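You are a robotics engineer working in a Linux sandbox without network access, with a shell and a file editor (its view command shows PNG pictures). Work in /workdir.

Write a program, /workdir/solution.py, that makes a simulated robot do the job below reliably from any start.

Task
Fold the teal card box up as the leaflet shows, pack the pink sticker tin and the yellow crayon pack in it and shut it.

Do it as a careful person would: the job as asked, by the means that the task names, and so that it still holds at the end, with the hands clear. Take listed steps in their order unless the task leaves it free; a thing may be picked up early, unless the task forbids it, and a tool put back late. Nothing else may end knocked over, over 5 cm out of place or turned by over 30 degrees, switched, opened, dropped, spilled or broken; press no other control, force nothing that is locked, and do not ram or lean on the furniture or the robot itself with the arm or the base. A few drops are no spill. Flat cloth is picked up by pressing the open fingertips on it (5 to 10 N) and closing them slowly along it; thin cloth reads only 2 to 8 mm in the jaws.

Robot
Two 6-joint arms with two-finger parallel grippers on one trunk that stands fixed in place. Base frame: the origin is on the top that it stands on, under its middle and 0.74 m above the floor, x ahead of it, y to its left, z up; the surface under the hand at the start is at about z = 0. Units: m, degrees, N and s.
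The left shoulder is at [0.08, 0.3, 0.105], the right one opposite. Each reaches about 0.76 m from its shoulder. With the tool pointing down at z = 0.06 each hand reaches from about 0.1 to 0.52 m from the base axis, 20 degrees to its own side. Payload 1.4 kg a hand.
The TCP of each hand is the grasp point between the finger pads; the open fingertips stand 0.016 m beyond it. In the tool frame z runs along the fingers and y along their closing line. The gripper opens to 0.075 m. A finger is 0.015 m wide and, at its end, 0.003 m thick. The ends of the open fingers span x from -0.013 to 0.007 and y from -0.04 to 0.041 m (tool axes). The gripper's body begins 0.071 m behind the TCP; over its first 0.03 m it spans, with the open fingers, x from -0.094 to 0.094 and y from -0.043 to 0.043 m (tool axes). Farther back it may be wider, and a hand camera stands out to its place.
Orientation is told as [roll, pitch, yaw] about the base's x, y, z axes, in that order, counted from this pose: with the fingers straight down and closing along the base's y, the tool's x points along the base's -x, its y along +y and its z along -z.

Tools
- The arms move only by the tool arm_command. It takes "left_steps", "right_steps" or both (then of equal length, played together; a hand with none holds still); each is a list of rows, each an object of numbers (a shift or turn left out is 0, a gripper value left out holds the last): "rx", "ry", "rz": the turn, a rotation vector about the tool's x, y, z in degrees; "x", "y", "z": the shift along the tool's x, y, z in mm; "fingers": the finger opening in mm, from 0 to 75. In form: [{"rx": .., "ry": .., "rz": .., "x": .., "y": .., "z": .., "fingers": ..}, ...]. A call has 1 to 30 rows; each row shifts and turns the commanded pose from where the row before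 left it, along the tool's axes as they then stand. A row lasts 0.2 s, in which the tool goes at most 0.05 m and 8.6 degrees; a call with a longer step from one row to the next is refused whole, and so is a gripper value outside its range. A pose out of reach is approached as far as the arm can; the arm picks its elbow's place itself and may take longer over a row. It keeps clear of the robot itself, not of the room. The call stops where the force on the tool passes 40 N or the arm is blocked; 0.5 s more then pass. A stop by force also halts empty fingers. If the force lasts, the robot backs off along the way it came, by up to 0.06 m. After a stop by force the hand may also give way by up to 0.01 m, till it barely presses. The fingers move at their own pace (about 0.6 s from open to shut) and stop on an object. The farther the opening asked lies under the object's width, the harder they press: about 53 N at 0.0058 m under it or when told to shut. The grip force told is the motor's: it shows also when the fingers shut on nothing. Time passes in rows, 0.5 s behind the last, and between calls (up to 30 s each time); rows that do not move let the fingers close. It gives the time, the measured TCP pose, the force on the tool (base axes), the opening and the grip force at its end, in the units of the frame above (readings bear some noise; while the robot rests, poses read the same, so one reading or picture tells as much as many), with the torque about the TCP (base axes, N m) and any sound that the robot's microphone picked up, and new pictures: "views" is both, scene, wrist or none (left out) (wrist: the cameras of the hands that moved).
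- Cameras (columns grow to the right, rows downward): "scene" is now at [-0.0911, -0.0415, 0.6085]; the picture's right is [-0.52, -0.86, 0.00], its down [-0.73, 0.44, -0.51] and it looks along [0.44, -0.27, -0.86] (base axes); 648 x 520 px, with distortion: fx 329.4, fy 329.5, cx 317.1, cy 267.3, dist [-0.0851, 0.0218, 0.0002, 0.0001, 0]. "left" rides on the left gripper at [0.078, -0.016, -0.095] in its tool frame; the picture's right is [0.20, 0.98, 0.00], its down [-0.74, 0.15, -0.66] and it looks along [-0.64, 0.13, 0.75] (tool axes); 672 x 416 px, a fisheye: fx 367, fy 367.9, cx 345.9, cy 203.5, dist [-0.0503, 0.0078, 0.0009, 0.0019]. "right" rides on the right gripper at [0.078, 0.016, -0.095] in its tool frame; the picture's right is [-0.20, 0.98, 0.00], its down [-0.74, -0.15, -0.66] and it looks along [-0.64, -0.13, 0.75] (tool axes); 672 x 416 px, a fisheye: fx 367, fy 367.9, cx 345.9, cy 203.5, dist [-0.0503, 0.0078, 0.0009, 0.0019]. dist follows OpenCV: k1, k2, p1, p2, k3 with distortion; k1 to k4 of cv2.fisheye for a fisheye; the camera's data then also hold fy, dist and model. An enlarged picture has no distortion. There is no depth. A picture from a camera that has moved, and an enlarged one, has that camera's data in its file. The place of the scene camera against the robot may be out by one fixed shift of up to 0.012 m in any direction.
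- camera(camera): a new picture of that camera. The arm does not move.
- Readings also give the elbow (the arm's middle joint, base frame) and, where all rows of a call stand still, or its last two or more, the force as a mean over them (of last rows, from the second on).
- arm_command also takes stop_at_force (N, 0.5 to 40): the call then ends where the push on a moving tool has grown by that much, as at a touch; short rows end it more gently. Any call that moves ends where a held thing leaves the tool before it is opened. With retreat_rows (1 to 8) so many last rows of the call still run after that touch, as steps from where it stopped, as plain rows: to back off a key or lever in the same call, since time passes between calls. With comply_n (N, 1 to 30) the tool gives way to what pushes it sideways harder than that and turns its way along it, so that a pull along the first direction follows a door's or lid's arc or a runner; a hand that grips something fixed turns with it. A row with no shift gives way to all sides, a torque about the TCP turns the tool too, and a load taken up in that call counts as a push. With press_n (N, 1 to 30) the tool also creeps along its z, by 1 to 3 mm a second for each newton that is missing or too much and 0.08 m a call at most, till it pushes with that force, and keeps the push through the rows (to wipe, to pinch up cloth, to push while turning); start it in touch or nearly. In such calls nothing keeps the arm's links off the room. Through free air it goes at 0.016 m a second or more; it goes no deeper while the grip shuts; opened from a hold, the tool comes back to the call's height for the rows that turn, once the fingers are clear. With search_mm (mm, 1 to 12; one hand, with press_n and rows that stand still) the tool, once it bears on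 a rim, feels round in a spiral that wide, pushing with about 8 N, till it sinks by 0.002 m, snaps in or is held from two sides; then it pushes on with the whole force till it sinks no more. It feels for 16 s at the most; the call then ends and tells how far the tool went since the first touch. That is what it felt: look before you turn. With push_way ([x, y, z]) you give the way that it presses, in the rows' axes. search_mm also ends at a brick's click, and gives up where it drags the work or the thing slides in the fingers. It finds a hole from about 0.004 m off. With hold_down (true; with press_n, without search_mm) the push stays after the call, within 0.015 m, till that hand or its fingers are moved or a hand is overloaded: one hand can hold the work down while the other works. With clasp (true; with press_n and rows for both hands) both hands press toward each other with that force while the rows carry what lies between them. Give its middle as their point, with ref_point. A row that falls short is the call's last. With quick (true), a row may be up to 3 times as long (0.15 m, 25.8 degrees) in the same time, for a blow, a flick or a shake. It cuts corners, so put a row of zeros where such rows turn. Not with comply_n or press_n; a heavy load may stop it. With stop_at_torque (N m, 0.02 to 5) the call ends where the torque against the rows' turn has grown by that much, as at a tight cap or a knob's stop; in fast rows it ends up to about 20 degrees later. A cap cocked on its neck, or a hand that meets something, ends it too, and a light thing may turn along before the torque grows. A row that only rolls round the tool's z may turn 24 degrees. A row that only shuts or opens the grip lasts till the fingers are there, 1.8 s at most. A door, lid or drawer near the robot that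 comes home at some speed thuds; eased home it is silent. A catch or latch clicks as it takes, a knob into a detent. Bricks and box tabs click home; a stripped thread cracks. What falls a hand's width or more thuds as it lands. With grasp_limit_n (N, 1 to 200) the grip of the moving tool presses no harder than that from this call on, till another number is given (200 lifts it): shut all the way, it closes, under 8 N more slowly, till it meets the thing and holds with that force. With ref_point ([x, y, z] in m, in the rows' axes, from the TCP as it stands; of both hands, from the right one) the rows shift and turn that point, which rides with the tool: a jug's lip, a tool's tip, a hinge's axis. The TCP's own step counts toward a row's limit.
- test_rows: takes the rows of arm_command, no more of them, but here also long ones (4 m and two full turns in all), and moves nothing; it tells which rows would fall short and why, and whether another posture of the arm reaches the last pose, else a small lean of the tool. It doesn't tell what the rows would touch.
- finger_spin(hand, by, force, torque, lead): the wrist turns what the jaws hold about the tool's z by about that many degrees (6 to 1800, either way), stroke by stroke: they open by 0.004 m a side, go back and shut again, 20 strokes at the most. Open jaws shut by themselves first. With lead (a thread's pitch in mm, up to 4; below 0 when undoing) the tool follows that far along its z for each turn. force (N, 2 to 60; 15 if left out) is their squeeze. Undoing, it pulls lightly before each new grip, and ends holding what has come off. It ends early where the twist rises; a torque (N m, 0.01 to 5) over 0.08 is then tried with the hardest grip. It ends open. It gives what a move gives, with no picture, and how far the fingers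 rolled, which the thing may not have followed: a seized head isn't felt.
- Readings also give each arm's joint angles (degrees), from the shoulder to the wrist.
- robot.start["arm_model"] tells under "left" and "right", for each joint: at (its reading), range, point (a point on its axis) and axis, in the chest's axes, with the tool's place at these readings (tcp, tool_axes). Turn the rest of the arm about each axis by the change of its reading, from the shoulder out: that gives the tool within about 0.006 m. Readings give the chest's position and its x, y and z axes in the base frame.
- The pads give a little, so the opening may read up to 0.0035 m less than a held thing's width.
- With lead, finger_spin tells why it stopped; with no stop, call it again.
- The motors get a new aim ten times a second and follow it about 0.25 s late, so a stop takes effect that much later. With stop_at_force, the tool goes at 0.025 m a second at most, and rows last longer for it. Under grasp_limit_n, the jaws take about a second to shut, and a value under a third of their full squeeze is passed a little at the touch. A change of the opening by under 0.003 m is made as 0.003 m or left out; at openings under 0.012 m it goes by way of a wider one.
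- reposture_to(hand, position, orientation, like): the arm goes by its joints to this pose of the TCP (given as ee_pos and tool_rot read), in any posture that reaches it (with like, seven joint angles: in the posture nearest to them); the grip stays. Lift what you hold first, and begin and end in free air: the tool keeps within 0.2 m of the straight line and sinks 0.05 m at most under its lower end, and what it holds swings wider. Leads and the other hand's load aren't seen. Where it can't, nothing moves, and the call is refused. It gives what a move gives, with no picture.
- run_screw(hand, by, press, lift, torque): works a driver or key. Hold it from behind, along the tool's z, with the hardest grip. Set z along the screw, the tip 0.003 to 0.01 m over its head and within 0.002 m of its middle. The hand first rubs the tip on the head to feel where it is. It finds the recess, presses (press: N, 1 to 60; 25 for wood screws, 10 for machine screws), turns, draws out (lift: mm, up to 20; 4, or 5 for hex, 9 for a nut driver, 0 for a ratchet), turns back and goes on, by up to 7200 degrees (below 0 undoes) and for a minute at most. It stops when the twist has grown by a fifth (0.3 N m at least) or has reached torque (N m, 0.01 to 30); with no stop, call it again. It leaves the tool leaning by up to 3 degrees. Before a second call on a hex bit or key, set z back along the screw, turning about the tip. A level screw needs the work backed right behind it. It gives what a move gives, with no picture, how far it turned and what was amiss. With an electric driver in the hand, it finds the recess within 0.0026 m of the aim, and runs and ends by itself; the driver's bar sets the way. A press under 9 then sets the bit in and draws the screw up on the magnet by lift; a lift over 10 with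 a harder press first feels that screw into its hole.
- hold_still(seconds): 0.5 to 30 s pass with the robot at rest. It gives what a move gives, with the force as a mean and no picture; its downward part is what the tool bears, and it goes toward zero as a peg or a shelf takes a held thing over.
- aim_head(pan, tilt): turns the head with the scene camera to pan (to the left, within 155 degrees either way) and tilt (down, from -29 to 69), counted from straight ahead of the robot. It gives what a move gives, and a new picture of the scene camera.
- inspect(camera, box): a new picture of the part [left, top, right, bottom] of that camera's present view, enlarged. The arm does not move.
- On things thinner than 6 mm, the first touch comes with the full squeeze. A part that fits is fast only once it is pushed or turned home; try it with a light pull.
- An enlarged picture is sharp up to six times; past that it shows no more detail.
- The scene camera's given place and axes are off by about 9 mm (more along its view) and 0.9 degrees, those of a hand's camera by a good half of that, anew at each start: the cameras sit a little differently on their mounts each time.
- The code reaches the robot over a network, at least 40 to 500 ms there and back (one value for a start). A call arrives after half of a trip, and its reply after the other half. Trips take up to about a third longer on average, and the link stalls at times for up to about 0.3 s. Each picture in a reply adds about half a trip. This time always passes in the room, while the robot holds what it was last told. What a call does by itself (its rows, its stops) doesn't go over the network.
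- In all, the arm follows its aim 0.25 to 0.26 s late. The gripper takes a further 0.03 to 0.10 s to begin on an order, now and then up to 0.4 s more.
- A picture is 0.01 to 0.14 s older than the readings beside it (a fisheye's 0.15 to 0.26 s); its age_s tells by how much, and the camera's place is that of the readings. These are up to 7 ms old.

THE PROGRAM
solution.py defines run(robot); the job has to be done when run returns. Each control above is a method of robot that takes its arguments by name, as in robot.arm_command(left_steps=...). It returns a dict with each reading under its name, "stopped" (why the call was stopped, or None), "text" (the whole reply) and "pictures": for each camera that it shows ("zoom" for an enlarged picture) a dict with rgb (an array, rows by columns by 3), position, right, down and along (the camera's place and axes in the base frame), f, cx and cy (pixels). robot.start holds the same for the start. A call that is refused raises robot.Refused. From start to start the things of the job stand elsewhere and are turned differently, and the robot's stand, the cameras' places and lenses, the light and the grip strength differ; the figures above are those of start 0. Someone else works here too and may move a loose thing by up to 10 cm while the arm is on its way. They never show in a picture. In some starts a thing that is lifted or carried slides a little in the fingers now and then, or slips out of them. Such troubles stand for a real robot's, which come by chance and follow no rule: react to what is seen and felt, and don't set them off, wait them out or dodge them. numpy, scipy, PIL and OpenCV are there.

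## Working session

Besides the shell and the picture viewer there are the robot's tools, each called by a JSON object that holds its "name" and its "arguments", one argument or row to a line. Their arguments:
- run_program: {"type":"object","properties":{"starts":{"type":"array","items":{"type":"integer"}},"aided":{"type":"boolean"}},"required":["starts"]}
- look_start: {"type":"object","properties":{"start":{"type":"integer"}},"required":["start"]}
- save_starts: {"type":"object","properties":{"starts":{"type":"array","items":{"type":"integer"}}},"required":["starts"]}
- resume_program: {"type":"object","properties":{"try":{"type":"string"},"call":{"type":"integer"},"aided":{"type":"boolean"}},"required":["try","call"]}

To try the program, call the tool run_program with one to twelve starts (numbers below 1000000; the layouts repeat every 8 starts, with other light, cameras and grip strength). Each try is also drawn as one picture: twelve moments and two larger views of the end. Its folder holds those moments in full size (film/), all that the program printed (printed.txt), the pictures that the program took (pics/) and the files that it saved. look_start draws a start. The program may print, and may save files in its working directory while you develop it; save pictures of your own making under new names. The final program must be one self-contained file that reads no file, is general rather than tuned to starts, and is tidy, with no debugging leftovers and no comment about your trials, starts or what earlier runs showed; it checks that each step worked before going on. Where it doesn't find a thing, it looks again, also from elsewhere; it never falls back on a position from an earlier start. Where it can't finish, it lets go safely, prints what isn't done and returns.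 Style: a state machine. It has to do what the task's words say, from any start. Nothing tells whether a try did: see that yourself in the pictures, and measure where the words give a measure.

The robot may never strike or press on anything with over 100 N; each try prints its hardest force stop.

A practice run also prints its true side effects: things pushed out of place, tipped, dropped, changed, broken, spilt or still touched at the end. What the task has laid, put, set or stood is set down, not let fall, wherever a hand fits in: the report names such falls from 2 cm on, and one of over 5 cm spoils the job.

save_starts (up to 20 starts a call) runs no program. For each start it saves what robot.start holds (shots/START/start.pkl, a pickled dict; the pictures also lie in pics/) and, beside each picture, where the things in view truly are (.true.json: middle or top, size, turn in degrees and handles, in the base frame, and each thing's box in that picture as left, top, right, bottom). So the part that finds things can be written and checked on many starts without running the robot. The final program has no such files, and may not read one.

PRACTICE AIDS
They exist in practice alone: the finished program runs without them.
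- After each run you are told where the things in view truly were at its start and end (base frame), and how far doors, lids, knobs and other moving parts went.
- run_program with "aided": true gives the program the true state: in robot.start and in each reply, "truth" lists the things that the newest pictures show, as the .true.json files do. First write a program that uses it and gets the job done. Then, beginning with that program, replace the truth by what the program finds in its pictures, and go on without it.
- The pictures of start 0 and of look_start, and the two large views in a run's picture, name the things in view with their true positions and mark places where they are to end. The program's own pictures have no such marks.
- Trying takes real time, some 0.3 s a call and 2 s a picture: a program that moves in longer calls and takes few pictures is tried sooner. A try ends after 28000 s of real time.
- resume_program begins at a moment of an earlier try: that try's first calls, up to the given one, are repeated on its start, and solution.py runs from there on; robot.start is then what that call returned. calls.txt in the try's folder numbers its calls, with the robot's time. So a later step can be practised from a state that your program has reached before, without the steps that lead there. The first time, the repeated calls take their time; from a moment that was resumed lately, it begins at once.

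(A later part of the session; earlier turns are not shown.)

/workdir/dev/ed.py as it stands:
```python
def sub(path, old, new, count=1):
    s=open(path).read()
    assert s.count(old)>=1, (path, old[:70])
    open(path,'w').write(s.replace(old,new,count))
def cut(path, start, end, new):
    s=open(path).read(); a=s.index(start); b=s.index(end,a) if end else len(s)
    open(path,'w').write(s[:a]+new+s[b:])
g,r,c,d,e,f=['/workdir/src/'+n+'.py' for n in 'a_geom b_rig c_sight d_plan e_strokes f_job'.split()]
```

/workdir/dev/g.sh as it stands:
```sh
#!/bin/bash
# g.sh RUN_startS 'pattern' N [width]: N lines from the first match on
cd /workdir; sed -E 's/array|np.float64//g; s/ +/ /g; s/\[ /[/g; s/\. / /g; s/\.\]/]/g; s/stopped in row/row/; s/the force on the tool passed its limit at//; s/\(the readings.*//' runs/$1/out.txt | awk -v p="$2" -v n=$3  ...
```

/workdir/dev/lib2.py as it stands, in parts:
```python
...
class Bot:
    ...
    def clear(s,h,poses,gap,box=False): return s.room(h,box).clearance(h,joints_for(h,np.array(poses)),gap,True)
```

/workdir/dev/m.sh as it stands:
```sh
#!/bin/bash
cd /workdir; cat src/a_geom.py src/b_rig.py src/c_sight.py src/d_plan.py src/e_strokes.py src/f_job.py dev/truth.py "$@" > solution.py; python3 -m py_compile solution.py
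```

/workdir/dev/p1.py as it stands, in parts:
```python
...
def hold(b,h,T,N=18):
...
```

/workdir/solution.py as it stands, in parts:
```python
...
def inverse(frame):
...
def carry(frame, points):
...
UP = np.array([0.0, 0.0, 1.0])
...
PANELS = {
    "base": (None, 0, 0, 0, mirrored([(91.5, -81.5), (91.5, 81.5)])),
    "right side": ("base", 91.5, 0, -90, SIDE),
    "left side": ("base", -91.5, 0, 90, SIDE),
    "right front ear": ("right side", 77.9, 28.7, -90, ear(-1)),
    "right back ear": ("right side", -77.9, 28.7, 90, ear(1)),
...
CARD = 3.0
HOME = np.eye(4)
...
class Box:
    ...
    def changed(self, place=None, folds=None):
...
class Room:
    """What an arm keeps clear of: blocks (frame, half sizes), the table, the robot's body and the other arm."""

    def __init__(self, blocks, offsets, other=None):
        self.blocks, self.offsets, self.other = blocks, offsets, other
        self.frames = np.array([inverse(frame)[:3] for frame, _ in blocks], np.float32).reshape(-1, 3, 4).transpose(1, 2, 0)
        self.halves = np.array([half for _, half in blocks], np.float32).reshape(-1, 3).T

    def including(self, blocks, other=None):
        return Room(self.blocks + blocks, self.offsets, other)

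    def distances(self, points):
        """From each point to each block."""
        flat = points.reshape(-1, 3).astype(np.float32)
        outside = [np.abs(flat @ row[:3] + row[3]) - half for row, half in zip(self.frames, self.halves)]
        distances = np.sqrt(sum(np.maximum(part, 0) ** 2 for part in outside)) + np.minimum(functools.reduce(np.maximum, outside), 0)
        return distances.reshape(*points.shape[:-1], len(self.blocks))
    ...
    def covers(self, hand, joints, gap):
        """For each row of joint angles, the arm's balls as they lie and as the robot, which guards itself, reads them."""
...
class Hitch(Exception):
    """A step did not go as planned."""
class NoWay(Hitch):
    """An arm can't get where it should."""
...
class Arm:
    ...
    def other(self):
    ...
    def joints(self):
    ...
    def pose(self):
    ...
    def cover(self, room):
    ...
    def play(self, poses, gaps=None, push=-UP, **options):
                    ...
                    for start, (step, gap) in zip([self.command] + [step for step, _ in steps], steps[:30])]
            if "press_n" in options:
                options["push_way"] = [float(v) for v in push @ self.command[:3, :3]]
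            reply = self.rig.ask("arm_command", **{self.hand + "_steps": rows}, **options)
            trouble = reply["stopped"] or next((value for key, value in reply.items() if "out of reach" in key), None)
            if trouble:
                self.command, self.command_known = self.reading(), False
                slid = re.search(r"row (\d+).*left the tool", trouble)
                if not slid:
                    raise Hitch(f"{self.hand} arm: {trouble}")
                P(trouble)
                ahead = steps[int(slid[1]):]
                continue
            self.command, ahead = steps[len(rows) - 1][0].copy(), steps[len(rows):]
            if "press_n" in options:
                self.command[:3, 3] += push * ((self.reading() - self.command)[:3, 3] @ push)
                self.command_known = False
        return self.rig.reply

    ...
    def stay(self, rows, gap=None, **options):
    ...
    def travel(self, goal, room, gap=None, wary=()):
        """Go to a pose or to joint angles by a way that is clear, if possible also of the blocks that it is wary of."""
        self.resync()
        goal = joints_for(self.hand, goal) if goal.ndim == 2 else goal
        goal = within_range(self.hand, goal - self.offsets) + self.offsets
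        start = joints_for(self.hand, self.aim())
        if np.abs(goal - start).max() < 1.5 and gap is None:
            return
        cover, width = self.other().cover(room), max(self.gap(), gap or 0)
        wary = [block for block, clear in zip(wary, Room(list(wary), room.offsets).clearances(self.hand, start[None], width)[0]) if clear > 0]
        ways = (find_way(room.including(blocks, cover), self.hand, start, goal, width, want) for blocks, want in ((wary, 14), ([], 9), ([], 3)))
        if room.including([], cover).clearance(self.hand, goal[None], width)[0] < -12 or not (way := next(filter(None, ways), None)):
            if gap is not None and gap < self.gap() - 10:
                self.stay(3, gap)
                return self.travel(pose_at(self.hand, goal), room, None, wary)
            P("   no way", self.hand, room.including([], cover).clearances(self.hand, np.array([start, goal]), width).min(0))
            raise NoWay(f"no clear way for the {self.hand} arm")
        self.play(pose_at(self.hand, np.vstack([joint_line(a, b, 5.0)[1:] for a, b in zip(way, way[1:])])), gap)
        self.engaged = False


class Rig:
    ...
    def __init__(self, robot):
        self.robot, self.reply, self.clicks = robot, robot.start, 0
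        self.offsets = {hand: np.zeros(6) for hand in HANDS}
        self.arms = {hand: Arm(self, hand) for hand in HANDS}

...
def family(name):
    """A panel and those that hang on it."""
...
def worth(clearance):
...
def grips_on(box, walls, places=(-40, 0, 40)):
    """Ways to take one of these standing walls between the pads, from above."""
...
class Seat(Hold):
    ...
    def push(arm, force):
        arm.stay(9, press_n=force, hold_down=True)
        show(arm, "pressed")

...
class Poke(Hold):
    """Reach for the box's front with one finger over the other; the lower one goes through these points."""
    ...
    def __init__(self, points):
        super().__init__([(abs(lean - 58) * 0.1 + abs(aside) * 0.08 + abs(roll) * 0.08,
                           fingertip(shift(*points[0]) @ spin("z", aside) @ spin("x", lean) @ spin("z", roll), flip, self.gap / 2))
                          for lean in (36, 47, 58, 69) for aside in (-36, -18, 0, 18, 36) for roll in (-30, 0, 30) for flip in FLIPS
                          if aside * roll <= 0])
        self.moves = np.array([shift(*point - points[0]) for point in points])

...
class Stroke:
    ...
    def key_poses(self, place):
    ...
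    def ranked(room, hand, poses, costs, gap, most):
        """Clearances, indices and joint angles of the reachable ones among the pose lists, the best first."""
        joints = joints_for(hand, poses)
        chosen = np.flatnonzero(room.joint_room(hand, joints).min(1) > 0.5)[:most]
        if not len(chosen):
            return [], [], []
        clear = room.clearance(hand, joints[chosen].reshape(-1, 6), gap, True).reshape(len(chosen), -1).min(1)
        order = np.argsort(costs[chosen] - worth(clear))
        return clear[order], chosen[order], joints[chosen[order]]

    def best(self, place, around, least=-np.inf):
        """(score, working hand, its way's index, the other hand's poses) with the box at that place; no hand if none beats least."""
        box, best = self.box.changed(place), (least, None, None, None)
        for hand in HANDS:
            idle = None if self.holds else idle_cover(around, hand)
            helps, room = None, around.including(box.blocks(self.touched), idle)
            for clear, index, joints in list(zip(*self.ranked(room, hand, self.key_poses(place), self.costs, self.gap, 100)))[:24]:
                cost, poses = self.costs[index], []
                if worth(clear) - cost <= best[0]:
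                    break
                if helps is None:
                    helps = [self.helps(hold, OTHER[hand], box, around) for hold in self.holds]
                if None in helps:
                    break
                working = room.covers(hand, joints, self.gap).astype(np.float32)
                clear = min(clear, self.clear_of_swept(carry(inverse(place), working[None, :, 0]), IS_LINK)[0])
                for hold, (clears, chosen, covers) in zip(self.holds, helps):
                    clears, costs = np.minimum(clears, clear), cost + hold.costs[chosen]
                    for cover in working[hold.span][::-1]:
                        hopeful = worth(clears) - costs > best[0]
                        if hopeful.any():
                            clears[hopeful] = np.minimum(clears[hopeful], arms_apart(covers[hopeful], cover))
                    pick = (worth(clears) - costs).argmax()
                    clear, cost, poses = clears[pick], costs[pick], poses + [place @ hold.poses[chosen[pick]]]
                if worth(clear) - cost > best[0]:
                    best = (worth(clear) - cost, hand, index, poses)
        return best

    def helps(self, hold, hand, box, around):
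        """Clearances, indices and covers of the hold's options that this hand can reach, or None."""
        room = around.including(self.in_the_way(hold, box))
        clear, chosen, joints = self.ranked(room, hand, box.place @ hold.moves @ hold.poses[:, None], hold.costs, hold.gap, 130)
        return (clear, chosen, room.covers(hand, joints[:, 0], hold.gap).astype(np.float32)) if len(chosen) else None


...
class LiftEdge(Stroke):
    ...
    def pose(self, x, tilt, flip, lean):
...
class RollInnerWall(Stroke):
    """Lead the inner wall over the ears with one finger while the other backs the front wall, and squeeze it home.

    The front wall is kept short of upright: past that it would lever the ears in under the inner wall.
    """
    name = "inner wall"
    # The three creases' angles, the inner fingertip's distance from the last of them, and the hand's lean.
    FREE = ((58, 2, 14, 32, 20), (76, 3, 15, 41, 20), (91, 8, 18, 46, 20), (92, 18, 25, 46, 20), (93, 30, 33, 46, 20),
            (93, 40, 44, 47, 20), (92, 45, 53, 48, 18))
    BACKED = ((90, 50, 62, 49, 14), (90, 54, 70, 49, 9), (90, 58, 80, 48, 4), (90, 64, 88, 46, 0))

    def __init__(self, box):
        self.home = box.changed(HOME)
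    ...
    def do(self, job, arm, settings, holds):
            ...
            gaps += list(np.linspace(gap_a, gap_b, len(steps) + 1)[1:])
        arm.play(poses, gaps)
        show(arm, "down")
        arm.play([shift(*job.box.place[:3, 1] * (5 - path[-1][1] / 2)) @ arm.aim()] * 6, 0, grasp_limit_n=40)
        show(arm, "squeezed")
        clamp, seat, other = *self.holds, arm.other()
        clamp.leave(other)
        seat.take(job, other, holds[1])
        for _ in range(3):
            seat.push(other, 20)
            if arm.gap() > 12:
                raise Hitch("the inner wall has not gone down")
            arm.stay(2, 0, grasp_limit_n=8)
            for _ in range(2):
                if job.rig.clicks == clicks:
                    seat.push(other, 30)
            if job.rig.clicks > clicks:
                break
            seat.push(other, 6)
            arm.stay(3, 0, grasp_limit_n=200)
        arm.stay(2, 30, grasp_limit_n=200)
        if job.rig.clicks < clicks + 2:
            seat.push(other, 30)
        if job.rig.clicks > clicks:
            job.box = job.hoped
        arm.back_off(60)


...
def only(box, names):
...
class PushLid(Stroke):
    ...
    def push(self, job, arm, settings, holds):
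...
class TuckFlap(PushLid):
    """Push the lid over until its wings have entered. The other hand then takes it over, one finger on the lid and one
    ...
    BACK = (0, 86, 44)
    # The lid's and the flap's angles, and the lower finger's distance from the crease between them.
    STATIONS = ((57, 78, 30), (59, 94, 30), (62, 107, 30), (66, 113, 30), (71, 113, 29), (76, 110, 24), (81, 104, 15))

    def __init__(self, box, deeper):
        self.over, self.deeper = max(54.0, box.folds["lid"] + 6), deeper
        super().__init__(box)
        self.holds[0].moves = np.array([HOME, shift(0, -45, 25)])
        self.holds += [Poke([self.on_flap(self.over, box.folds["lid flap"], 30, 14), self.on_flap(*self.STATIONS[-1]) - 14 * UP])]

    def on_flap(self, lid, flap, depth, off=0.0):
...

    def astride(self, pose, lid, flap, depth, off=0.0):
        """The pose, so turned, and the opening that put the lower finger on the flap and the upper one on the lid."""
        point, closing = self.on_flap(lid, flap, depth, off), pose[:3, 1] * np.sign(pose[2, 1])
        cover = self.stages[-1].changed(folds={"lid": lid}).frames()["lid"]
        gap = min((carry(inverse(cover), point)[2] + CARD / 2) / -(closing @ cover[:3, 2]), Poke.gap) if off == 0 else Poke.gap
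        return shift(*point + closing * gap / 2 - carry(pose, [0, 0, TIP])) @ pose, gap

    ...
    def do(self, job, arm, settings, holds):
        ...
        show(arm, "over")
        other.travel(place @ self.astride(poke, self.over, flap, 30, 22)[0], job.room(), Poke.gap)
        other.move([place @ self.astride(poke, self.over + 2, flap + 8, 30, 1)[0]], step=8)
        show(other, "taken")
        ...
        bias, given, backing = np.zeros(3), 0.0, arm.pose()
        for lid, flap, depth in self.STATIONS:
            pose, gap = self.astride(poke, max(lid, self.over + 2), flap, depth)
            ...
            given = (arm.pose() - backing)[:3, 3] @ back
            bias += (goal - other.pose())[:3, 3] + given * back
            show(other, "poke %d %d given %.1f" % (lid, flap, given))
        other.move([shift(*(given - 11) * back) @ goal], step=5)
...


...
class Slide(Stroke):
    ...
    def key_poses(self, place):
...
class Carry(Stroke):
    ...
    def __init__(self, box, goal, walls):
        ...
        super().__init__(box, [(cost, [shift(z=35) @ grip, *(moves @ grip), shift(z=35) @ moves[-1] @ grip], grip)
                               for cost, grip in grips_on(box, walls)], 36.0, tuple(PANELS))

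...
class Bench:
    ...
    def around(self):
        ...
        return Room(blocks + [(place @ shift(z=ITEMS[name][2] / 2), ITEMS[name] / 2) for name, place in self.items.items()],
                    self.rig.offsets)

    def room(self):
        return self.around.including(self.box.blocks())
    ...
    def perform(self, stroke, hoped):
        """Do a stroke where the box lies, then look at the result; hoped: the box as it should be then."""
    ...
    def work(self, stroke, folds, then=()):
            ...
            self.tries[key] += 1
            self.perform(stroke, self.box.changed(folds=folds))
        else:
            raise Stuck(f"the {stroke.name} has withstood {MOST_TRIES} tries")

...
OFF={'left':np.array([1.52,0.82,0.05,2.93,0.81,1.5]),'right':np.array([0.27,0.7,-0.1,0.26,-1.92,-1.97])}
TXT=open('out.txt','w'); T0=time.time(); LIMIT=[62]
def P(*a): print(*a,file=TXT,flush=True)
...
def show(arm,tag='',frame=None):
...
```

{"name": "resume_program", "arguments": {
  "try": "073_start22",
  "call": 682,
  "aided": true
}}

```text
start 22: the program ran to its end; ended at 2008 s after 106 calls; force stops 0; side effects: none; picture: runs/075_start22/film.png
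truly, at the start (base frame, m): teal card box middle [0.214, -0.122, 0.002], turned 1.0 degrees; pink sticker tin middle [0.169, -0.439, 0.009], turned 30.0 degrees; teal card box inside top [0.214, -0.12, 0.003], turned 1.0 degrees; yellow crayon pack middle [0.328, -0.404, 0.008], turned 32.0 degrees; teal card box right lid wing middle [0.321, 0.099, 0.002], turned to 0.0 degrees (shut 90.0, open 0.0); teal card box lid flap middle [0.211, 0.196, 0.002], turned to 0.0 degrees (shut 90.0, open 0.0); teal card box lid middle [0.212, 0.095, 0.002], turned to 0.0 degrees (shut 90.0, open 0.0); teal card box right back ear middle [0.334, -0.013, 0.002], turned to 0.0 degrees (shut 90.0, open 0.0); card box leaflet middle [0.515, -0.027, 0.133], turned -98.0 degrees; teal card box left lid wing middle [0.102, 0.097, 0.002], turned to 0.0 degrees (shut 90.0, open 0.0); teal card box back wall middle [0.213, -0.011, 0.002], turned to -0.0 degrees (shut 90.0, open 0.0); teal card box inner wall middle [0.216, -0.297, 0.002], turned to -0.0 degrees (shut 90.0, open 0.0); teal card box wall top middle [0.216, -0.265, 0.002], turned to -0.0 degrees (shut 90.0, open 0.0); teal card box left front ear middle [0.095, -0.231, 0.002], turned to -0.0 degrees (shut 90.0, open 0.0); teal card box right side middle [0.335, -0.12, 0.002], turned to -0.0 degrees (shut 90.0, open 0.0); teal card box front wall middle [0.215, -0.232, 0.002], turned to -0.0 degrees (shut 90.0, open 0.0)
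truly, at the end (base frame, m): teal card box middle [0.231, -0.026, 0.002], turned -39.0 degrees; pink sticker tin middle [0.266, -0.044, 0.012], turned 51.0 degrees; teal card box inside top [0.232, -0.024, 0.003], turned -39.0 degrees; yellow crayon pack middle [0.205, -0.006, 0.011], turned 51.0 degrees; teal card box right front ear middle [0.231, -0.126, 0.031], turned to 89.6 degrees (shut 90.0, open 0.0); teal card box wall top middle [0.182, -0.087, 0.06], turned to 84.1 degrees (shut 90.0, open 0.0); teal card box right side middle [0.303, -0.083, 0.031], turned to 89.9 degrees (shut 90.0, open 0.0); teal card box right lid wing middle [0.301, -0.076, 0.035], turned to 91.7 degrees (shut 90.0, open 0.0); teal card box left back ear middle [0.231, 0.074, 0.031], turned to 89.6 degrees (shut 90.0, open 0.0); teal card box front wall middle [0.18, -0.09, 0.031], turned to 89.5 degrees (shut 90.0, open 0.0); teal card box inner wall middle [0.185, -0.084, 0.032], turned to 95.2 degrees (shut 90.0, open 0.0); teal card box lid flap middle [0.188, -0.081, 0.031], turned to 86.3 degrees (shut 90.0, open 0.0); teal card box back wall middle [0.283, 0.039, 0.031], turned to 87.9 degrees (shut 90.0, open 0.0); teal card box lid middle [0.236, -0.02, 0.057], turned to 93.6 degrees (shut 90.0, open 0.0); teal card box left front ear middle [0.134, -0.048, 0.031], turned to 89.6 degrees (shut 90.0, open 0.0); teal card box left lid wing middle [0.165, 0.032, 0.035], turned to 88.2 degrees (shut 90.0, open 0.0)
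truly, parts that move: teal card box right lid wing turns from 90 (shut) to 0 (open) degrees: 0 at the start, 0 to 172 on the way, 91.7 at the end; teal card box lid flap turns from 90 (shut) to 0 (open) degrees: 0 at the start, 0 to 132.1 on the way, 86.3 at the end; teal card box lid turns from 90 (shut) to 0 (open) degrees: 0 at the start, -10.8 to 93.6 on the way, 93.6 at the end; teal card box right back ear turns from 90 (shut) to 0 (open) degrees: 0 at the start, -72.4 to 172 on the way, 89.5 at the end; teal card box left lid wing turns from 90 (shut) to 0 (open) degrees: 0 at the start, 0 to 172 on the way, 88.2 at the end; teal card box back wall turns from 90 (shut) to 0 (open) degrees: -0 at the start, -1.9 to 90.5 on the way, 87.9 at the end; teal card box inner wall turns from 90 (shut) to 0 (open) degrees: -0 at the start, -0 to 123 on the way, 95.2 at the end; teal card box wall top turns from 90 (shut) to 0 (open) degrees: -0 at the start, -1.8 to 88 on the way, 84.1 at the end
shut: no clear way for the right arm
shut: no clear way for the right arm
The box is folded, packed and shut.
```

```bash
cd /workdir; ls -lt --time-style=full-iso runs | head -5
```

```text
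total 420
drwxr-xr-x 4 agent agent 4096 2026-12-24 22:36:05.052758154 +0000 075_start22
drwxr-xr-x 4 agent agent 4096 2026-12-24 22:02:00.768683437 +0000 074_start17
drwxr-xr-x 4 agent agent 4096 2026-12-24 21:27:54.032608630 +0000 073_start17
drwxr-xr-x 4 agent agent 4096 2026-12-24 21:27:47.516608392 +0000 073_start23
```

```bash
cd /workdir; dev/g.sh 074_start17 'CASE' 40 200; echo; dev/g.sh 075_start22 'CASE' 90 190 | sed -E 's/box [0-9-]+ [0-9-]+ [0-9-]+ //'
```

```text
CASE 874.4 874.4 roll_inner_wall crease_lid_parts
 at [247 119 2] err [11.9 -0.5 0.1] | rs=81 ls=74 rfe=84 rbe=92 lbe=91 iw=18 | STATE 377 14m
-- Straighten right side 18.8 left call 377
 gripped l tip [97.9 32.8 32.9] lag [-0.5 0.9 -0.2] F [0.2 -0.1 0.5] gap 2.6 box 245 118 2 0 fw=38 lfe=88
 upright l tip [93.2 31.2 33.6] lag [0.5 -0.3 0.2] F [2.8 -0.8 1.9] gap 2.6 box 243 119 2 0 rs=92 rfe=88 fw=38 lfe=88
 look 425 0.93 at [243 119 2] err [11.9 0 0.2] | rs=89 lfe=88 fw=38 | STATE 388 15m
-- Straighten left side 18.2 right call 388
 gripped r tip [-101.2 -0.3 32.5] lag [-0.2 -0.4 0.1] F [-0.1 0.1 0.6] gap 2.6 box 244 119 2 0 
 upright r tip [-92.7 -0.5 34.5] lag [1.6 -0.3 1.1] F [0.6 0.1 0.1] gap 2.6 box 248 118 1 1 ls=92
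 look 456 0.95 at [248 118 1] err [12.6 0.5 0.4] | ls=86 | STATE 397 15m
-- RollInnerWall inner wall 11.4 right (-45, -24, 1) [90.4 20 ] [75 -76] call 397
 hold l tip [91.4 19.8 35.7] lag [-1.7 -0.4 -0 ] F [-1.8 1.2 12.6] gap 2.0 box 245 119 1 0 rs=92 rfe=88
 down r tip [-39.4 -69.3 26.2] lag [1.7 -0 3.6] F [0.7 0.8 3.9] gap 30.7 box 245 119 1 0 rs=92 iw=86 rfe=90 fw=90 wt=65 lfe=92
 squeezed r tip [-38.2 -81 23.9] lag [2.8 -1.5 1.3] F [-0.7 1.4 4.5] gap 8.6 box 245 119 1 0 rs=92 ls=88 iw=113 rfe=90 fw=90 wt=67 lfe=90
 pressed l tip [77.2 -78.2 64.2] lag [-0.2 -0.4 0.1] F [-0.9 0.3 21 ] gap 0.0 box 246 120 1 0 rs=91 ls=88 iw=114 rfe=90 fw=90 wt=66 lfe=90
 pressed l tip [75.4 -77.2 57.9] lag [-2 0.6 0.2] F [-2.4 2.4 28.4] gap 0.0 box 246 120 1 1 rs=91 ls=88 iw=110 rfe=90 fw=90 wt=70 lfe=90
 pressed l tip [75.2 -77.7 57.7] lag [-2.2 0.1 0.2] F [-1.4 2.5 29.8] gap 0.0 box 246 120 1 1 rs=91 ls=88 iw=110 rfe=90 fw=90 wt=70 lfe=90
 pressed l tip [77.5 -78.4 65.1] lag [0.2 -0.7 0.1] F [-2.5 2.5 7 ] gap 0.0 box 246 120 1 0 rs=91 ls=88 iw=110 rfe=90 fw=90 wt=70 lfe=90
 pressed l tip [76.6 -78.9 64 ] lag [-0.7 -1.2 0.2] F [-2.2 1.6 19.4] gap 0.0 box 246 120 1 0 rs=91 ls=88 iw=110 rfe=90 fw=90 wt=70 lfe=90
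 pressed l tip [74.4 -78.1 57.7] lag [-1.7 0.1 0.2] F [-2.3 2.4 29 ] gap 0.0 box 247 120 1 0 rs=92 ls=88 iw=110 rfe=90 fw=90 wt=70 lfe=90
 pressed l tip [74.2 -78.6 57.5] lag [-1.9 -0.5 0.2] F [-2.9 3.9 29.9] gap 0.0 box 247 120 1 0 rs=91 ls=88 iw=109 rfe=90 fw=90 wt=71 lfe=90
 pressed l tip [75.9 -79.5 64.9] lag [-0.1 -1.5 0.1] F [-0.9 1.1 9.2] gap 0.0 box 247 120 1 0 rs=91 ls=88 iw=110 rfe=90 fw=90 wt=70 lfe=90
 pressed l tip [75.7 -79.2 64.1] lag [-0.3 -1.1 0.2] F [-1.9 1.8 19.4] gap 0.0 box 247 120 1 0 rs=92 ls=88 iw=110 rfe=90 fw=90 wt=70 lfe=90
 pressed l tip [75.6 -77 57.8] lag [-1.5 0 0.2] F [-2.6 2.5 29.4] gap 0.0 box 247 120 0 0 rs=92 ls=88 iw=109 rfe=90 fw=90 wt=71 lfe=90
SOUND heard click, click
 pressed l tip [75.5 -77 56.5] lag [-1.6 0 0.2] F [-3.8 2.9 27.9] gap 0.0 box 247 120 0 1 rs=91 ls=89 iw=99 rfe=90 fw=90 wt=81 lfe=90
 look 381 0.94 at [247 120 0] err [12.9 -0.6 0.4] wt-3 iw+4 | ls=90 rfe=90 fw=90 wt=93 iw=86 | STATE 437 17m
END cpu 4 s

CASE 1664.3 1664.3 shut None
 at [276 -47 -25] err [-5.1 5 1.3] wt+3 iw-3 | rs=89 rfe=90 lfe=90 lbe=92 fw=90 wt=87 iw=93 bw=34 l=14 rlw=95 llw=86 lf=58 | STATE 683 26m
-- TuckFlap lid 11.3 left (0, (110.0), 75, -25, 1) [0 -79] [0 -62.7] call 683
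 hold r tip [-2.2 -76.3 64 ] lag [4.1 11.4 0.4] F [-2.9 -1.6 11.1] gap 0.0 0 rbe=92 ls=89
 pushed l tip [-1.8 20.4 148.8] lag [0.6 2.7 -0.4] F [-2.8 2.6 -0.6] gap 0.0 0 l=36 bw=90 rbe=92 ls=89
 over l tip [-1.3 3.1 130.7] lag [0.3 0.2 3 ] F [0.2 0.7 1.3] gap 0.0 0 l=50 bw=90 rbe=92 ls=89
 taken r tip [-2.3 -51.1 155.3] lag [-0.2 1.4 2.5] F [0.1 -0.6 2.5] gap 49.5 0 lf=81 l=55 bw=88 rbe=92 ls=89
 backing l tip [-0.3 89.5 43.9] lag [-0.7 0.1 -0.1] F [-0.2 0.6 -0.4] gap 0.0 0 lf=81 l=55 bw=88 rbe=92 ls=89
 poke 57 78 given -0.0 r tip [-1.7 -56.9 136.9] lag [0.5 0.8 1 ] F [0.1 0.4 2.3] gap 30.6 0 lf=84 l=61 bw=86 rbe=92 ls=89
 poke 59 94 given 1.2 r tip [-3.8 -54 127 ] lag [-0.6 1 2 ] F [0.9 -3.3 3.8] gap 30.6 0 lf=93 llw=87 l=64 lbe=90 bw=84 rbe=90 ls=89
 poke 62 107 given 6.0 r tip [-2.3 -54.7 120.5] lag [-2.8 1.5 7 ] F [-0.7 -8.5 7.2] gap 30.6 3 lf=92 llw=88 l=69 lbe=89 bw=85 rbe=89 ls=89
 poke 66 113 given 10.3 r tip [-2.4 -52.1 111.8] lag [-5.1 3 13.6] F [-0.5 -15.1 12.7] gap 30.8 9 lf=92 llw=88 l=76 lbe=89 bw=86 rbe=89 ls=89
 poke 71 113 given 15.1 r tip [-0.3 -61.1 101.2] lag [-17.1 1.2 20.9] F [0.5 -18.6 14 ] gap 30.8 4 lf=92 llw=88 l=76 lbe=89 bw=86 rbe=89 ls=89
 poke 76 110 given 17.4 r tip [1 -67.4 91.8] lag [-30.8 -3.3 27.8] F [-0.5 -22.3 17 ] gap 26.4 0 lf=92 llw=88 l=76 lbe=89 bw=86 rbe=89 ls=89
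 poke 81 104 given 17.6 r tip [3.4 -66.7 93.7] lag [-40.7 -2 43.6] F [-6.3 -12.7 21.1] gap 18.3 0 lf=92 llw=88 l=76 rlw=94 lbe=89 bw=86 rbe=89 ls=89
 eased r tip [9.4 -67.8 98.2] lag [-5.7 7.6 22 ] F [-0.3 -3 9.9] gap 18.0 0 lf=92 llw=88 l=76 rlw=94 lbe=89 bw=86 rbe=89 ls=89
 left r tip [13.4 -85.5 89.5] lag [-1.7 2.2 3.3] F [1.4 0.8 1.2] gap 17.4 0 lf=68 llw=88 l=73 rlw=94 lbe=90 bw=90 rbe=90 ls=89
 look 398 0.95 at [276 -34 -29] err [-6.1 4.8 1.2] wt+4 iw-3 | ls=89 rbe=89 bw=44 l=41 | STATE 713 27m
MOVE [212 -10.6 -39.2] -5.8
-- Carry lid 19.8 right call 713
 no way right [205.4 192.2 314.7 410 61.3 155.3 25.1 125.5 114.2 75.6 69.3 78.4 72.9 71.9 107.3 33.3 126.2 -14.4 2.8 63 48.5 35.4 140.5]
HITCH shut no clear way for the right arm
 look 500 0.91 at [276 -34 -29] err [-5.9 4.9 1.2] wt+4 iw-3 | | STATE 714 28m
MOVE [209 -6.9 -32.8] -3.5
-- Carry lid 17.0 right call 714
 no way right [205.4 192.2 314.7 409.9 61.2 155.3 25.1 125.5 114.2 75.6 69.3 78.4 72.9 71.9 107.2 33.2 125.8 -14.6 2.7 63 48.5 35.4 140.4]
HITCH shut no clear way for the right arm
 look 499 0.91 at [276 -34 -29] err [-5.9 4.9 1.2] wt+4 iw-3 | | STATE 715 29m
MOVE [223.1 -18.7 -37.5] -2.5
-- Carry lid 19.4 left call 715
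 gripped l tip [90.8 0.3 33.9] lag [-1.6 -0.1 0.4] F [0.7 0 -0.1] gap 2.4 0 l=38 bw=38
 look 513 0.93 at [230 -23 -38] err [-6.4 3.5 1.3] wt+4 iw-3 bw+3 rlw+4 | bw=38 | STATE 726 30m
-- TuckFlap lid 2.5 left (0, (78.27200193448878), 60, -12, 1) [0 -79] [0 -58.8] call 726
 hold r tip [0.4 -78.3 66 ] lag [3.4 6.9 0.5] F [-4.2 -4 12.8] gap 0.0 0 
 pushed l tip [1.4 31.7 120.8] lag [0.2 -0.1 0 ] F [3 2.7 1.8] gap 0.0 0 l=55 lbe=91 bw=80
 over l tip [1.2 29.6 117 ] lag [-0.1 -3.8 7.8] F [1.7 2.4 5.1] gap 0.0 0 l=56 lbe=92 bw=82
 taken r tip [-0.4 -44.2 151.1] lag [-0.4 -1.1 0.7] F [0.5 -0.7 1.6] gap 50.2 0 lf=82 l=59 bw=83
 backing l tip [1.1 96.1 42.7] lag [-1.3 0.9 -1.3] F [0.1 1.3 -0.5] gap 0.0 0 lf=82 l=59 bw=83
 poke 57 78 given 0.2 r tip [-0.2 -52.4 138.3] lag [0.8 0.9 4 ] F [-0.6 -5.6 5.6] gap 31.0 0 lf=85 l=60 bw=83
 poke 59 94 given 4.9 r tip [-1.3 -55 124.2] lag [4.4 -0 3.7] F [0.4 -9.1 6.7] gap 31.0 3 lf=103 l=65 bw=84
 poke 62 107 given 9.2 r tip [-2.4 -55 109.8] lag [7.5 -6.7 -0.6] F [-1.5 -13.6 9.5] gap 30.8 13 lf=109 l=79 bw=87
 poke 66 113 given 5.1 r tip [-4 -38.4 103 ] lag [4 -3.6 -0.9] F [0.7 -2.9 1.6] gap 31.0 0 lf=132 l=56 bw=82
 poke 71 113 given 2.2 r tip [-2.9 -26 92.7] lag [0.7 -0.6 -0.2] F [-1 1.2 -0.3] gap 31.0 0 lf=68 l=46 bw=63
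 poke 76 110 given 2.1 r tip [-0.1 -35.4 82.6] lag [0.4 0.2 -0.5] F [-1.2 -0.2 0.3] gap 28.2 0 lf=68 l=46 bw=63
 poke 81 104 given 2.1 r tip [-0.4 -42.9 76.5] lag [-0.1 0.3 0.1] F [-0.3 1.3 0.9] gap 20.0 0 lf=68 l=46 bw=63
 eased r tip [-0.7 -52.5 76.3] lag [-0.7 1.4 0.5] F [-0.2 0.4 0.4] gap 20.0 0 lf=68 l=46 bw=63
 left r tip [0.2 -80 85.9] lag [0.1 -0 0.1] F [0.5 0.8 1.2] gap 20.0 0 lf=68 l=46 bw=63
 unsure 427 0.78
 look 519 0.94 at [225 -35 -38] err [-6.1 4 1.4] wt+5 iw-4 | bw=50 l=45 lf=67 | STATE 755 30m
MOVE None 2.5
-- TuckFlap lid 2.5 left (0, (52.93276025948837), 60, 0, 1) [0 -79] [-0 -58.9] call 755
 hold r tip [-0.5 -80 62.5] lag [-0.5 10.4 0.3] F [-1.3 -3.8 11.4] gap 0.0 0 bw=48
 pushed l tip [-1.5 42.4 97.8] lag [-0.1 0.6 0.3] F [-0.3 1.4 0 ] gap 0.0 0 l=57 bw=84
 over l tip [-1.7 39.3 94 ] lag [-0.4 0.3 -0.3] F [2.3 1.4 1 ] gap 0.0 0 l=62 bw=84
 taken r tip [-0.3 -54 145.7] lag [0.3 0 0.5] F [0.2 -1.5 1.9] gap 49.7 0 lf=70 l=62 bw=84
 backing l tip [-2.5 87.2 44 ] lag [-1.9 1.1 0 ] F [2 1.5 -0.5] gap 0.0 0 lf=78 l=61 bw=84
 poke 57 78 given 0.2 r tip [-1.4 -50.9 137.3] lag [-0.8 1.6 3 ] F [1.4 -2.9 4.5] gap 30.8 0 lf=85 l=60 bw=83
 poke 59 94 given 5.3 r tip [-0 -47.8 132.2] lag [-5 4.7 10.7] F [1.1 -7.8 7 ] gap 30.8 4 lf=99 l=64 bw=84
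 poke 62 107 given 10.8 r tip [2.4 -63.1 98.3] lag [-10.2 -10 -5.6] F [-2.1 -7.8 5.2] gap 30.4 13 lf=97 l=85 bw=87
 poke 66 113 given 15.5 r tip [2 -56.6 100.2] lag [-13.6 -16.7 -8.5] F [-0.3 -17.9 9.9] gap 30.1 21 lf=105 l=90 bw=88
 poke 71 113 given 19.7 r tip [3.4 -60.2 92.4] lag [-20.2 -22.5 -7.5] F [-0.8 -19.4 12.1] gap 30.1 18 lf=108 l=90 bw=88
 poke 76 110 given 20.2 r tip [3.3 -74.1 68.3] lag [-25.5 -38.7 -21.4] F [-0.6 -20.1 7.9] gap 26.2 6 lf=102 l=91 bw=88
 poke 81 104 given 20.1 r tip [3.1 -74.5 66.2] lag [-26.9 -46.1 -29.6] F [-1.8 -24.8 3.8] gap 18.9 4 lf=89 l=91 bw=88
 eased r tip [-2.4 -79.9 62.1] lag [-5.2 -15.6 -13.7] F [1.6 -3 -0.3] gap 19.8 3 lf=89 l=90 bw=88
 left r tip [0.8 -77.6 85 ] lag [-0.9 0.7 -0.8] F [-0.7 0.9 0.4] gap 20.2 0 lf=94 l=83 bw=87
 look 202 0.90 at [231 -26 -39] err [-5.7 3.5 1.6] wt+6 iw-5 lf-18 | bw=87 l=83 lf=94 | STATE 782 32m
-- PressLid lid 20.0 left call 782
 down l tip [-2.1 -48.5 61.8] lag [-2.1 0.5 1.8] F [1 -0.1 1 ] gap 0.0 0 lf=86 l=94
 look 250 0.92 at [231 -26 -39] err [-6 3.5 1.5] wt+6 iw-5 lf-12 | l=94 lf=86 | STATE 788 32m
END cpu 110 s
```

```bash
cd /workdir; grep -h "HITCH.* arm: " runs/073_start*/out.txt | sed -E 's/[0-9.]+/N/g; s/\(the readings.*//' | sort | uniq -c | cut -c1-220; PYTHONPATH=dev python3 - <<'EOF'
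from ed import *
sub(g,'''    """What an arm keeps clear of: blocks (frame, half sizes), the table, the robot's body and the other arm."""

    def __init__(self, blocks, offsets, other=None):
        self.blocks, self.offsets, self.other = blocks, offsets, other
''','''    """What an arm keeps clear of: blocks (frame, half sizes), the table, the robot's body and the other arm.

    barred: (hand, joint angles) that an arm has failed to get to.
    """

    def __init__(self, blocks, offsets, other=None, barred=()):
        self.blocks, self.offsets, self.other, self.barred = blocks, offsets, other, barred
''')
sub(g,"return Room(self.blocks + blocks, self.offsets, other)\n",'''return Room(self.blocks + blocks, self.offsets, other, self.barred)

    def reluctance(self, hand, joints):
        """A cost for each list of joint angles that comes near barred ones."""
        return sum(np.maximum(10 - np.abs(joints - barred).max(-1).min(-1) / 4, 0) for whose, barred in self.barred if whose == hand)
''')
sub(r,'''                if not slid:
                    raise Hitch''','''                if not slid:
                    self.rig.barred += [(self.hand, self.joints())] * ("force" not in trouble)
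                    raise Hitch''')
sub(r,'''            raise NoWay(f"no clear way for the {self.hand} arm")''','''            self.rig.barred.append((self.hand, goal))
            raise NoWay(f"no clear way for the {self.hand} arm")''')
sub(r,"self.robot, self.reply, self.clicks = robot, robot.start, 0","self.robot, self.reply, self.clicks, self.barred = robot, robot.start, 0, []")
sub(f,'''                    self.rig.offsets)

    def room(self):''','''                    self.rig.offsets, barred=self.rig.barred)

    def room(self):''')
sub(f,'''            self.perform(stroke, self.box.changed(folds=folds))
''','''            self.perform(stroke, self.box.changed(folds=folds))
            self.rig.barred.clear()
''')
sub(d,'''        """Clearances, indices and joint angles of the reachable ones among the pose lists, the best first."""''','''        """Clearances, costs, indices and joint angles of the reachable ones among the pose lists, the best first."""''')
sub(d,'''            return [], [], []
''','''            return [], [], [], []
''')
sub(d,'''        order = np.argsort(costs[chosen] - worth(clear))
        return clear[order], chosen[order], joints[chosen[order]]''','''        costs = costs[chosen] + room.reluctance(hand, joints[chosen])
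        order = np.argsort(costs - worth(clear))
        return clear[order], costs[order], chosen[order], joints[chosen[order]]''')
sub(d,'''            for clear, index, joints in list(zip(*self.ranked(room, hand, self.key_poses(place), self.costs, self.gap, 100)))[:24]:
                cost, poses = self.costs[index], []
''','''            for clear, cost, index, joints in list(zip(*self.ranked(room, hand, self.key_poses(place), self.costs, self.gap, 100)))[:24]:
                poses = []
''')
sub(d,'''                for hold, (clears, chosen, covers) in zip(self.holds, helps):
                    clears, costs = np.minimum(clears, clear), cost + hold.costs[chosen]''','''                for hold, (clears, costs, chosen, covers) in zip(self.holds, helps):
                    clears, costs = np.minimum(clears, clear), cost + costs''')
sub(d,'''        """Clearances, indices and covers of the hold's options''','''        """Clearances, costs, indices and covers of the hold's options''')
sub(d,"clear, chosen, joints = self.ranked(room, hand, box.place","clear, costs, chosen, joints = self.ranked(room, hand, box.place")
sub(d,"return (clear, chosen, room.covers(","return (clear, costs, chosen, room.covers(")
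sub(d,"abs(lean - 58) * 0.1 + abs(aside)","abs(lean - 50) * 0.1 + abs(aside)")
sub(e,'''grips_on(box, walls)], 36.0, tuple(PANELS))''','''grips_on(box, walls)], 36.0, tuple(PANELS),
                         swept=[only(box.changed(HOME), family("back wall"))] * 2)''')
# tuck
sub(e,'''    # The lid's and the flap's angles, and the lower finger's distance from the crease between them.
    STATIONS = ((57, 78, 30), (59, 94, 30), (62, 107, 30), (66, 113, 30), (71, 113, 29), (76, 110, 24), (81, 104, 15))
''','''    # The lid's and the flap's angles, and the lower finger's distance from the crease between them.
    BENDING = ((57, 78, 30), (59, 94, 30), (62, 107, 30), (65, 115, 30), (66, 115, 30))
    ENTERING = ((71, 114, 29), (76, 111, 24), (81, 106, 15))
''')
sub(e,"self.on_flap(*self.STATIONS[-1]) - 14 * UP","self.on_flap(*self.ENTERING[-1]) - 14 * UP")
sub(e,'''        """The pose, so turned, and the opening that put the lower finger on the flap and the upper one on the lid."""''',
'''        """The pose, so turned, and the opening that put the lower finger on the flap and the upper one over or on the lid."""''')
sub(e,'''        gap = min((carry(inverse(cover), point)[2] + CARD / 2) / -(closing @ cover[:3, 2]), Poke.gap) if off == 0 else Poke.gap
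''','''        on_lid = (carry(inverse(cover), point)[2] + CARD / 2) / -(closing @ cover[:3, 2])
        gap = min(on_lid, Poke.gap) if (lid, flap, depth) in self.ENTERING else Poke.gap
''')
sub(e,"flap + 8, 30, 1)[0]], step=8)","flap + 8, 30)[0]], step=8)")
sub(e,"for lid, flap, depth in self.STATIONS:","for lid, flap, depth in self.BENDING + self.ENTERING:")
sub(e,'''            bias += (goal - other.pose())[:3, 3] + given * back
''','''            bias = np.clip(bias + (goal - other.pose())[:3, 3] + given * back, -12, 12)
''')
# seat
cut(e,'''        for _ in range(3):
            seat.push(other, 20)''','''        arm.stay(2, 30, grasp_limit_n=200)''','''        seat.push(other, 20)
        if arm.gap() > 12:
            raise Hitch("the inner wall has not gone down")
        for gap, load in (13.5, 8), (0, 8), (15, 5), (0, 4), (18, 12), (0, 12):
            if job.rig.clicks == clicks:
                seat.push(other, load)
                arm.stay(3, gap, grasp_limit_n=8)
                show(arm, "gap")
                seat.push(other, 30)
''')
sub(d,"arm.stay(9, press_n=force, hold_down=True)","arm.stay(11, press_n=force, hold_down=True)")
sub(e,'''    The front wall is kept short of upright: past that it would lever the ears in under the inner wall.
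''','''    The front wall is kept short of upright: past that it would lever the ears in under the inner wall. The squeeze takes
    the tabs a little past their slots, so the fingers ease and close by turns under the other hand's push.
''')
EOF
python3 dev/multi.py 073_start17:376:roll_inner_wall:crease_lid_parts 073_start22:682:shut; sed -i 's/LIMIT=\[62\]/LIMIT=[8]/' solution.py
```

```text
      2 HITCH fold_sides left arm: row N (row N: the arm can't take that pose from this posture; short by N m and N degrees)
      1 HITCH fold_sides left arm: stopped in row N (left hand): the force on the tool passed its limit at N N 
      2 HITCH fold_sides right arm: row N (row N: the arm can't take that pose from this posture; short by N m and N degrees)
      3 HITCH fold_sides right arm: stopped in row N (right hand): the force on the tool passed its limit at N N 
      1 HITCH make_room right arm: row N (row N: the arm would meet the robot's body; short by N m and N degrees)
      5 HITCH raise_back_wall left arm: row N (row N: the arm would meet the other arm; short by N m and N degrees)
      1 HITCH raise_back_wall left arm: row N (row N: the arm would meet the robot's body; short by N m and N degrees)
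      1 HITCH recover right arm: row N (row N: the arm would meet the robot's body; short by N m and N degrees)
      1 HITCH roll_inner_wall right arm: row N (row N: the arm would meet the other arm; short by N m and N degrees)
      1 HITCH roll_inner_wall right arm: row N (row N: the arm would meet the robot's body; short by N m and N degrees)
      6 HITCH roll_inner_wall right arm: stopped in row N (right hand): the force on the tool passed its limit at N N 
      1 HITCH shut right arm: row N (row N: the arm would meet the robot's body; short by N m and N degrees)
      8 HITCH turn_ears left arm: row N (row N: the arm would meet the robot's body; short by N m and N degrees)
```

{"name": "resume_program", "arguments": {
  "try": "073_start22",
  "call": 682,
  "aided": true
}}

```text
start 22: the program ran to its end; ended at 2103 s after 135 calls; force stops 0; side effects: mail box right side is still touched; picture: runs/076_start22/film.png
truly, at the start (base frame, m): teal card box middle [0.214, -0.122, 0.002], turned 1.0 degrees; pink sticker tin middle [0.169, -0.439, 0.009], turned 30.0 degrees; teal card box inside top [0.214, -0.12, 0.003], turned 1.0 degrees; yellow crayon pack middle [0.328, -0.404, 0.008], turned 32.0 degrees; teal card box right lid wing middle [0.321, 0.099, 0.002], turned to 0.0 degrees (shut 90.0, open 0.0); teal card box lid flap middle [0.211, 0.196, 0.002], turned to 0.0 degrees (shut 90.0, open 0.0); teal card box lid middle [0.212, 0.095, 0.002], turned to 0.0 degrees (shut 90.0, open 0.0); teal card box right back ear middle [0.334, -0.013, 0.002], turned to 0.0 degrees (shut 90.0, open 0.0); card box leaflet middle [0.515, -0.027, 0.133], turned -98.0 degrees; teal card box left lid wing middle [0.102, 0.097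, 0.002], turned to 0.0 degrees (shut 90.0, open 0.0); teal card box back wall middle [0.213, -0.011, 0.002], turned to -0.0 degrees (shut 90.0, open 0.0); teal card box inner wall middle [0.216, -0.297, 0.002], turned to -0.0 degrees (shut 90.0, open 0.0); teal card box wall top middle [0.216, -0.265, 0.002], turned to -0.0 degrees (shut 90.0, open 0.0); teal card box left front ear middle [0.095, -0.231, 0.002], turned to -0.0 degrees (shut 90.0, open 0.0); teal card box right side middle [0.335, -0.12, 0.002], turned to -0.0 degrees (shut 90.0, open 0.0); teal card box front wall middle [0.215, -0.232, 0.002], turned to -0.0 degrees (shut 90.0, open 0.0)
truly, at the end (base frame, m): teal card box middle [0.144, 0.003, 0.002], turned 179.0 degrees; pink sticker tin middle [0.102, 0.003, 0.012], turned -93.0 degrees; teal card box inside top [0.144, 0.001, 0.003], turned 179.0 degrees; yellow crayon pack middle [0.177, 0.009, 0.011], turned -91.0 degrees; teal card box lid flap middle [0.139, -0.225, 0.14], turned to 81.0 degrees (shut 90.0, open 0.0); teal card box left lid wing middle [0.226, -0.176, 0.083], turned to 92.4 degrees (shut 90.0, open 0.0); teal card box lid middle [0.14, -0.188, 0.065], turned to 40.7 degrees (shut 90.0, open 0.0); teal card box wall top middle [0.145, 0.081, 0.06], turned to 85.6 degrees (shut 90.0, open 0.0); teal card box right lid wing middle [0.055, -0.172, 0.083], turned to 95.1 degrees (shut 90.0, open 0.0); teal card box front wall middle [0.145, 0.084, 0.031], turned to 89.5 degrees (shut 90.0, open 0.0); teal card box inner wall middle [0.145, 0.077, 0.031], turned to 93.6 degrees (shut 90.0, open 0.0); teal card box left back ear middle [0.205, -0.077, 0.031], turned to 89.6 degrees (shut 90.0, open 0.0); teal card box back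 wall middle [0.141, -0.108, 0.005], turned to 6.8 degrees (shut 90.0, open 0.0); teal card box left side middle [0.236, 0.001, 0.031], turned to 89.2 degrees (shut 90.0, open 0.0); teal card box right back ear middle [0.08, -0.075, 0.031], turned to 89.4 degrees (shut 90.0, open 0.0); teal card box right side middle [0.052, 0.004, 0.031], turned to 89.2 degrees (shut 90.0, open 0.0)
truly, parts that move: teal card box right lid wing turns from 90 (shut) to 0 (open) degrees: 0 at the start, 0 to 95.3 on the way, 95.1 at the end; teal card box lid flap turns from 90 (shut) to 0 (open) degrees: 0 at the start, 0 to 141.7 on the way, 81 at the end; teal card box lid turns from 90 (shut) to 0 (open) degrees: 0 at the start, 0 to 82.7 on the way, 40.7 at the end; teal card box right back ear turns from 90 (shut) to 0 (open) degrees: 0 at the start, 0 to 92.1 on the way, 89.4 at the end; teal card box left lid wing turns from 90 (shut) to 0 (open) degrees: 0 at the start, 0 to 111.2 on the way, 92.4 at the end; teal card box back wall turns from 90 (shut) to 0 (open) degrees: -0 at the start, -0 to 90.5 on the way, 6.8 at the end; teal card box inner wall turns from 90 (shut) to 0 (open) degrees: -0 at the start, -0 to 93.6 on the way, 93.6 at the end; teal card box wall top turns from 90 (shut) to 0 (open) degrees: -0 at the start, -0 to 86.6 on the way, 85.6 at the end
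shut: the box is not made out
recover: the box is not made out
shut: the box is not where it was seen
shut: the box is not where it was seen
shut: the box is not where it was seen
recover: dev time limit
Not done: shut
```

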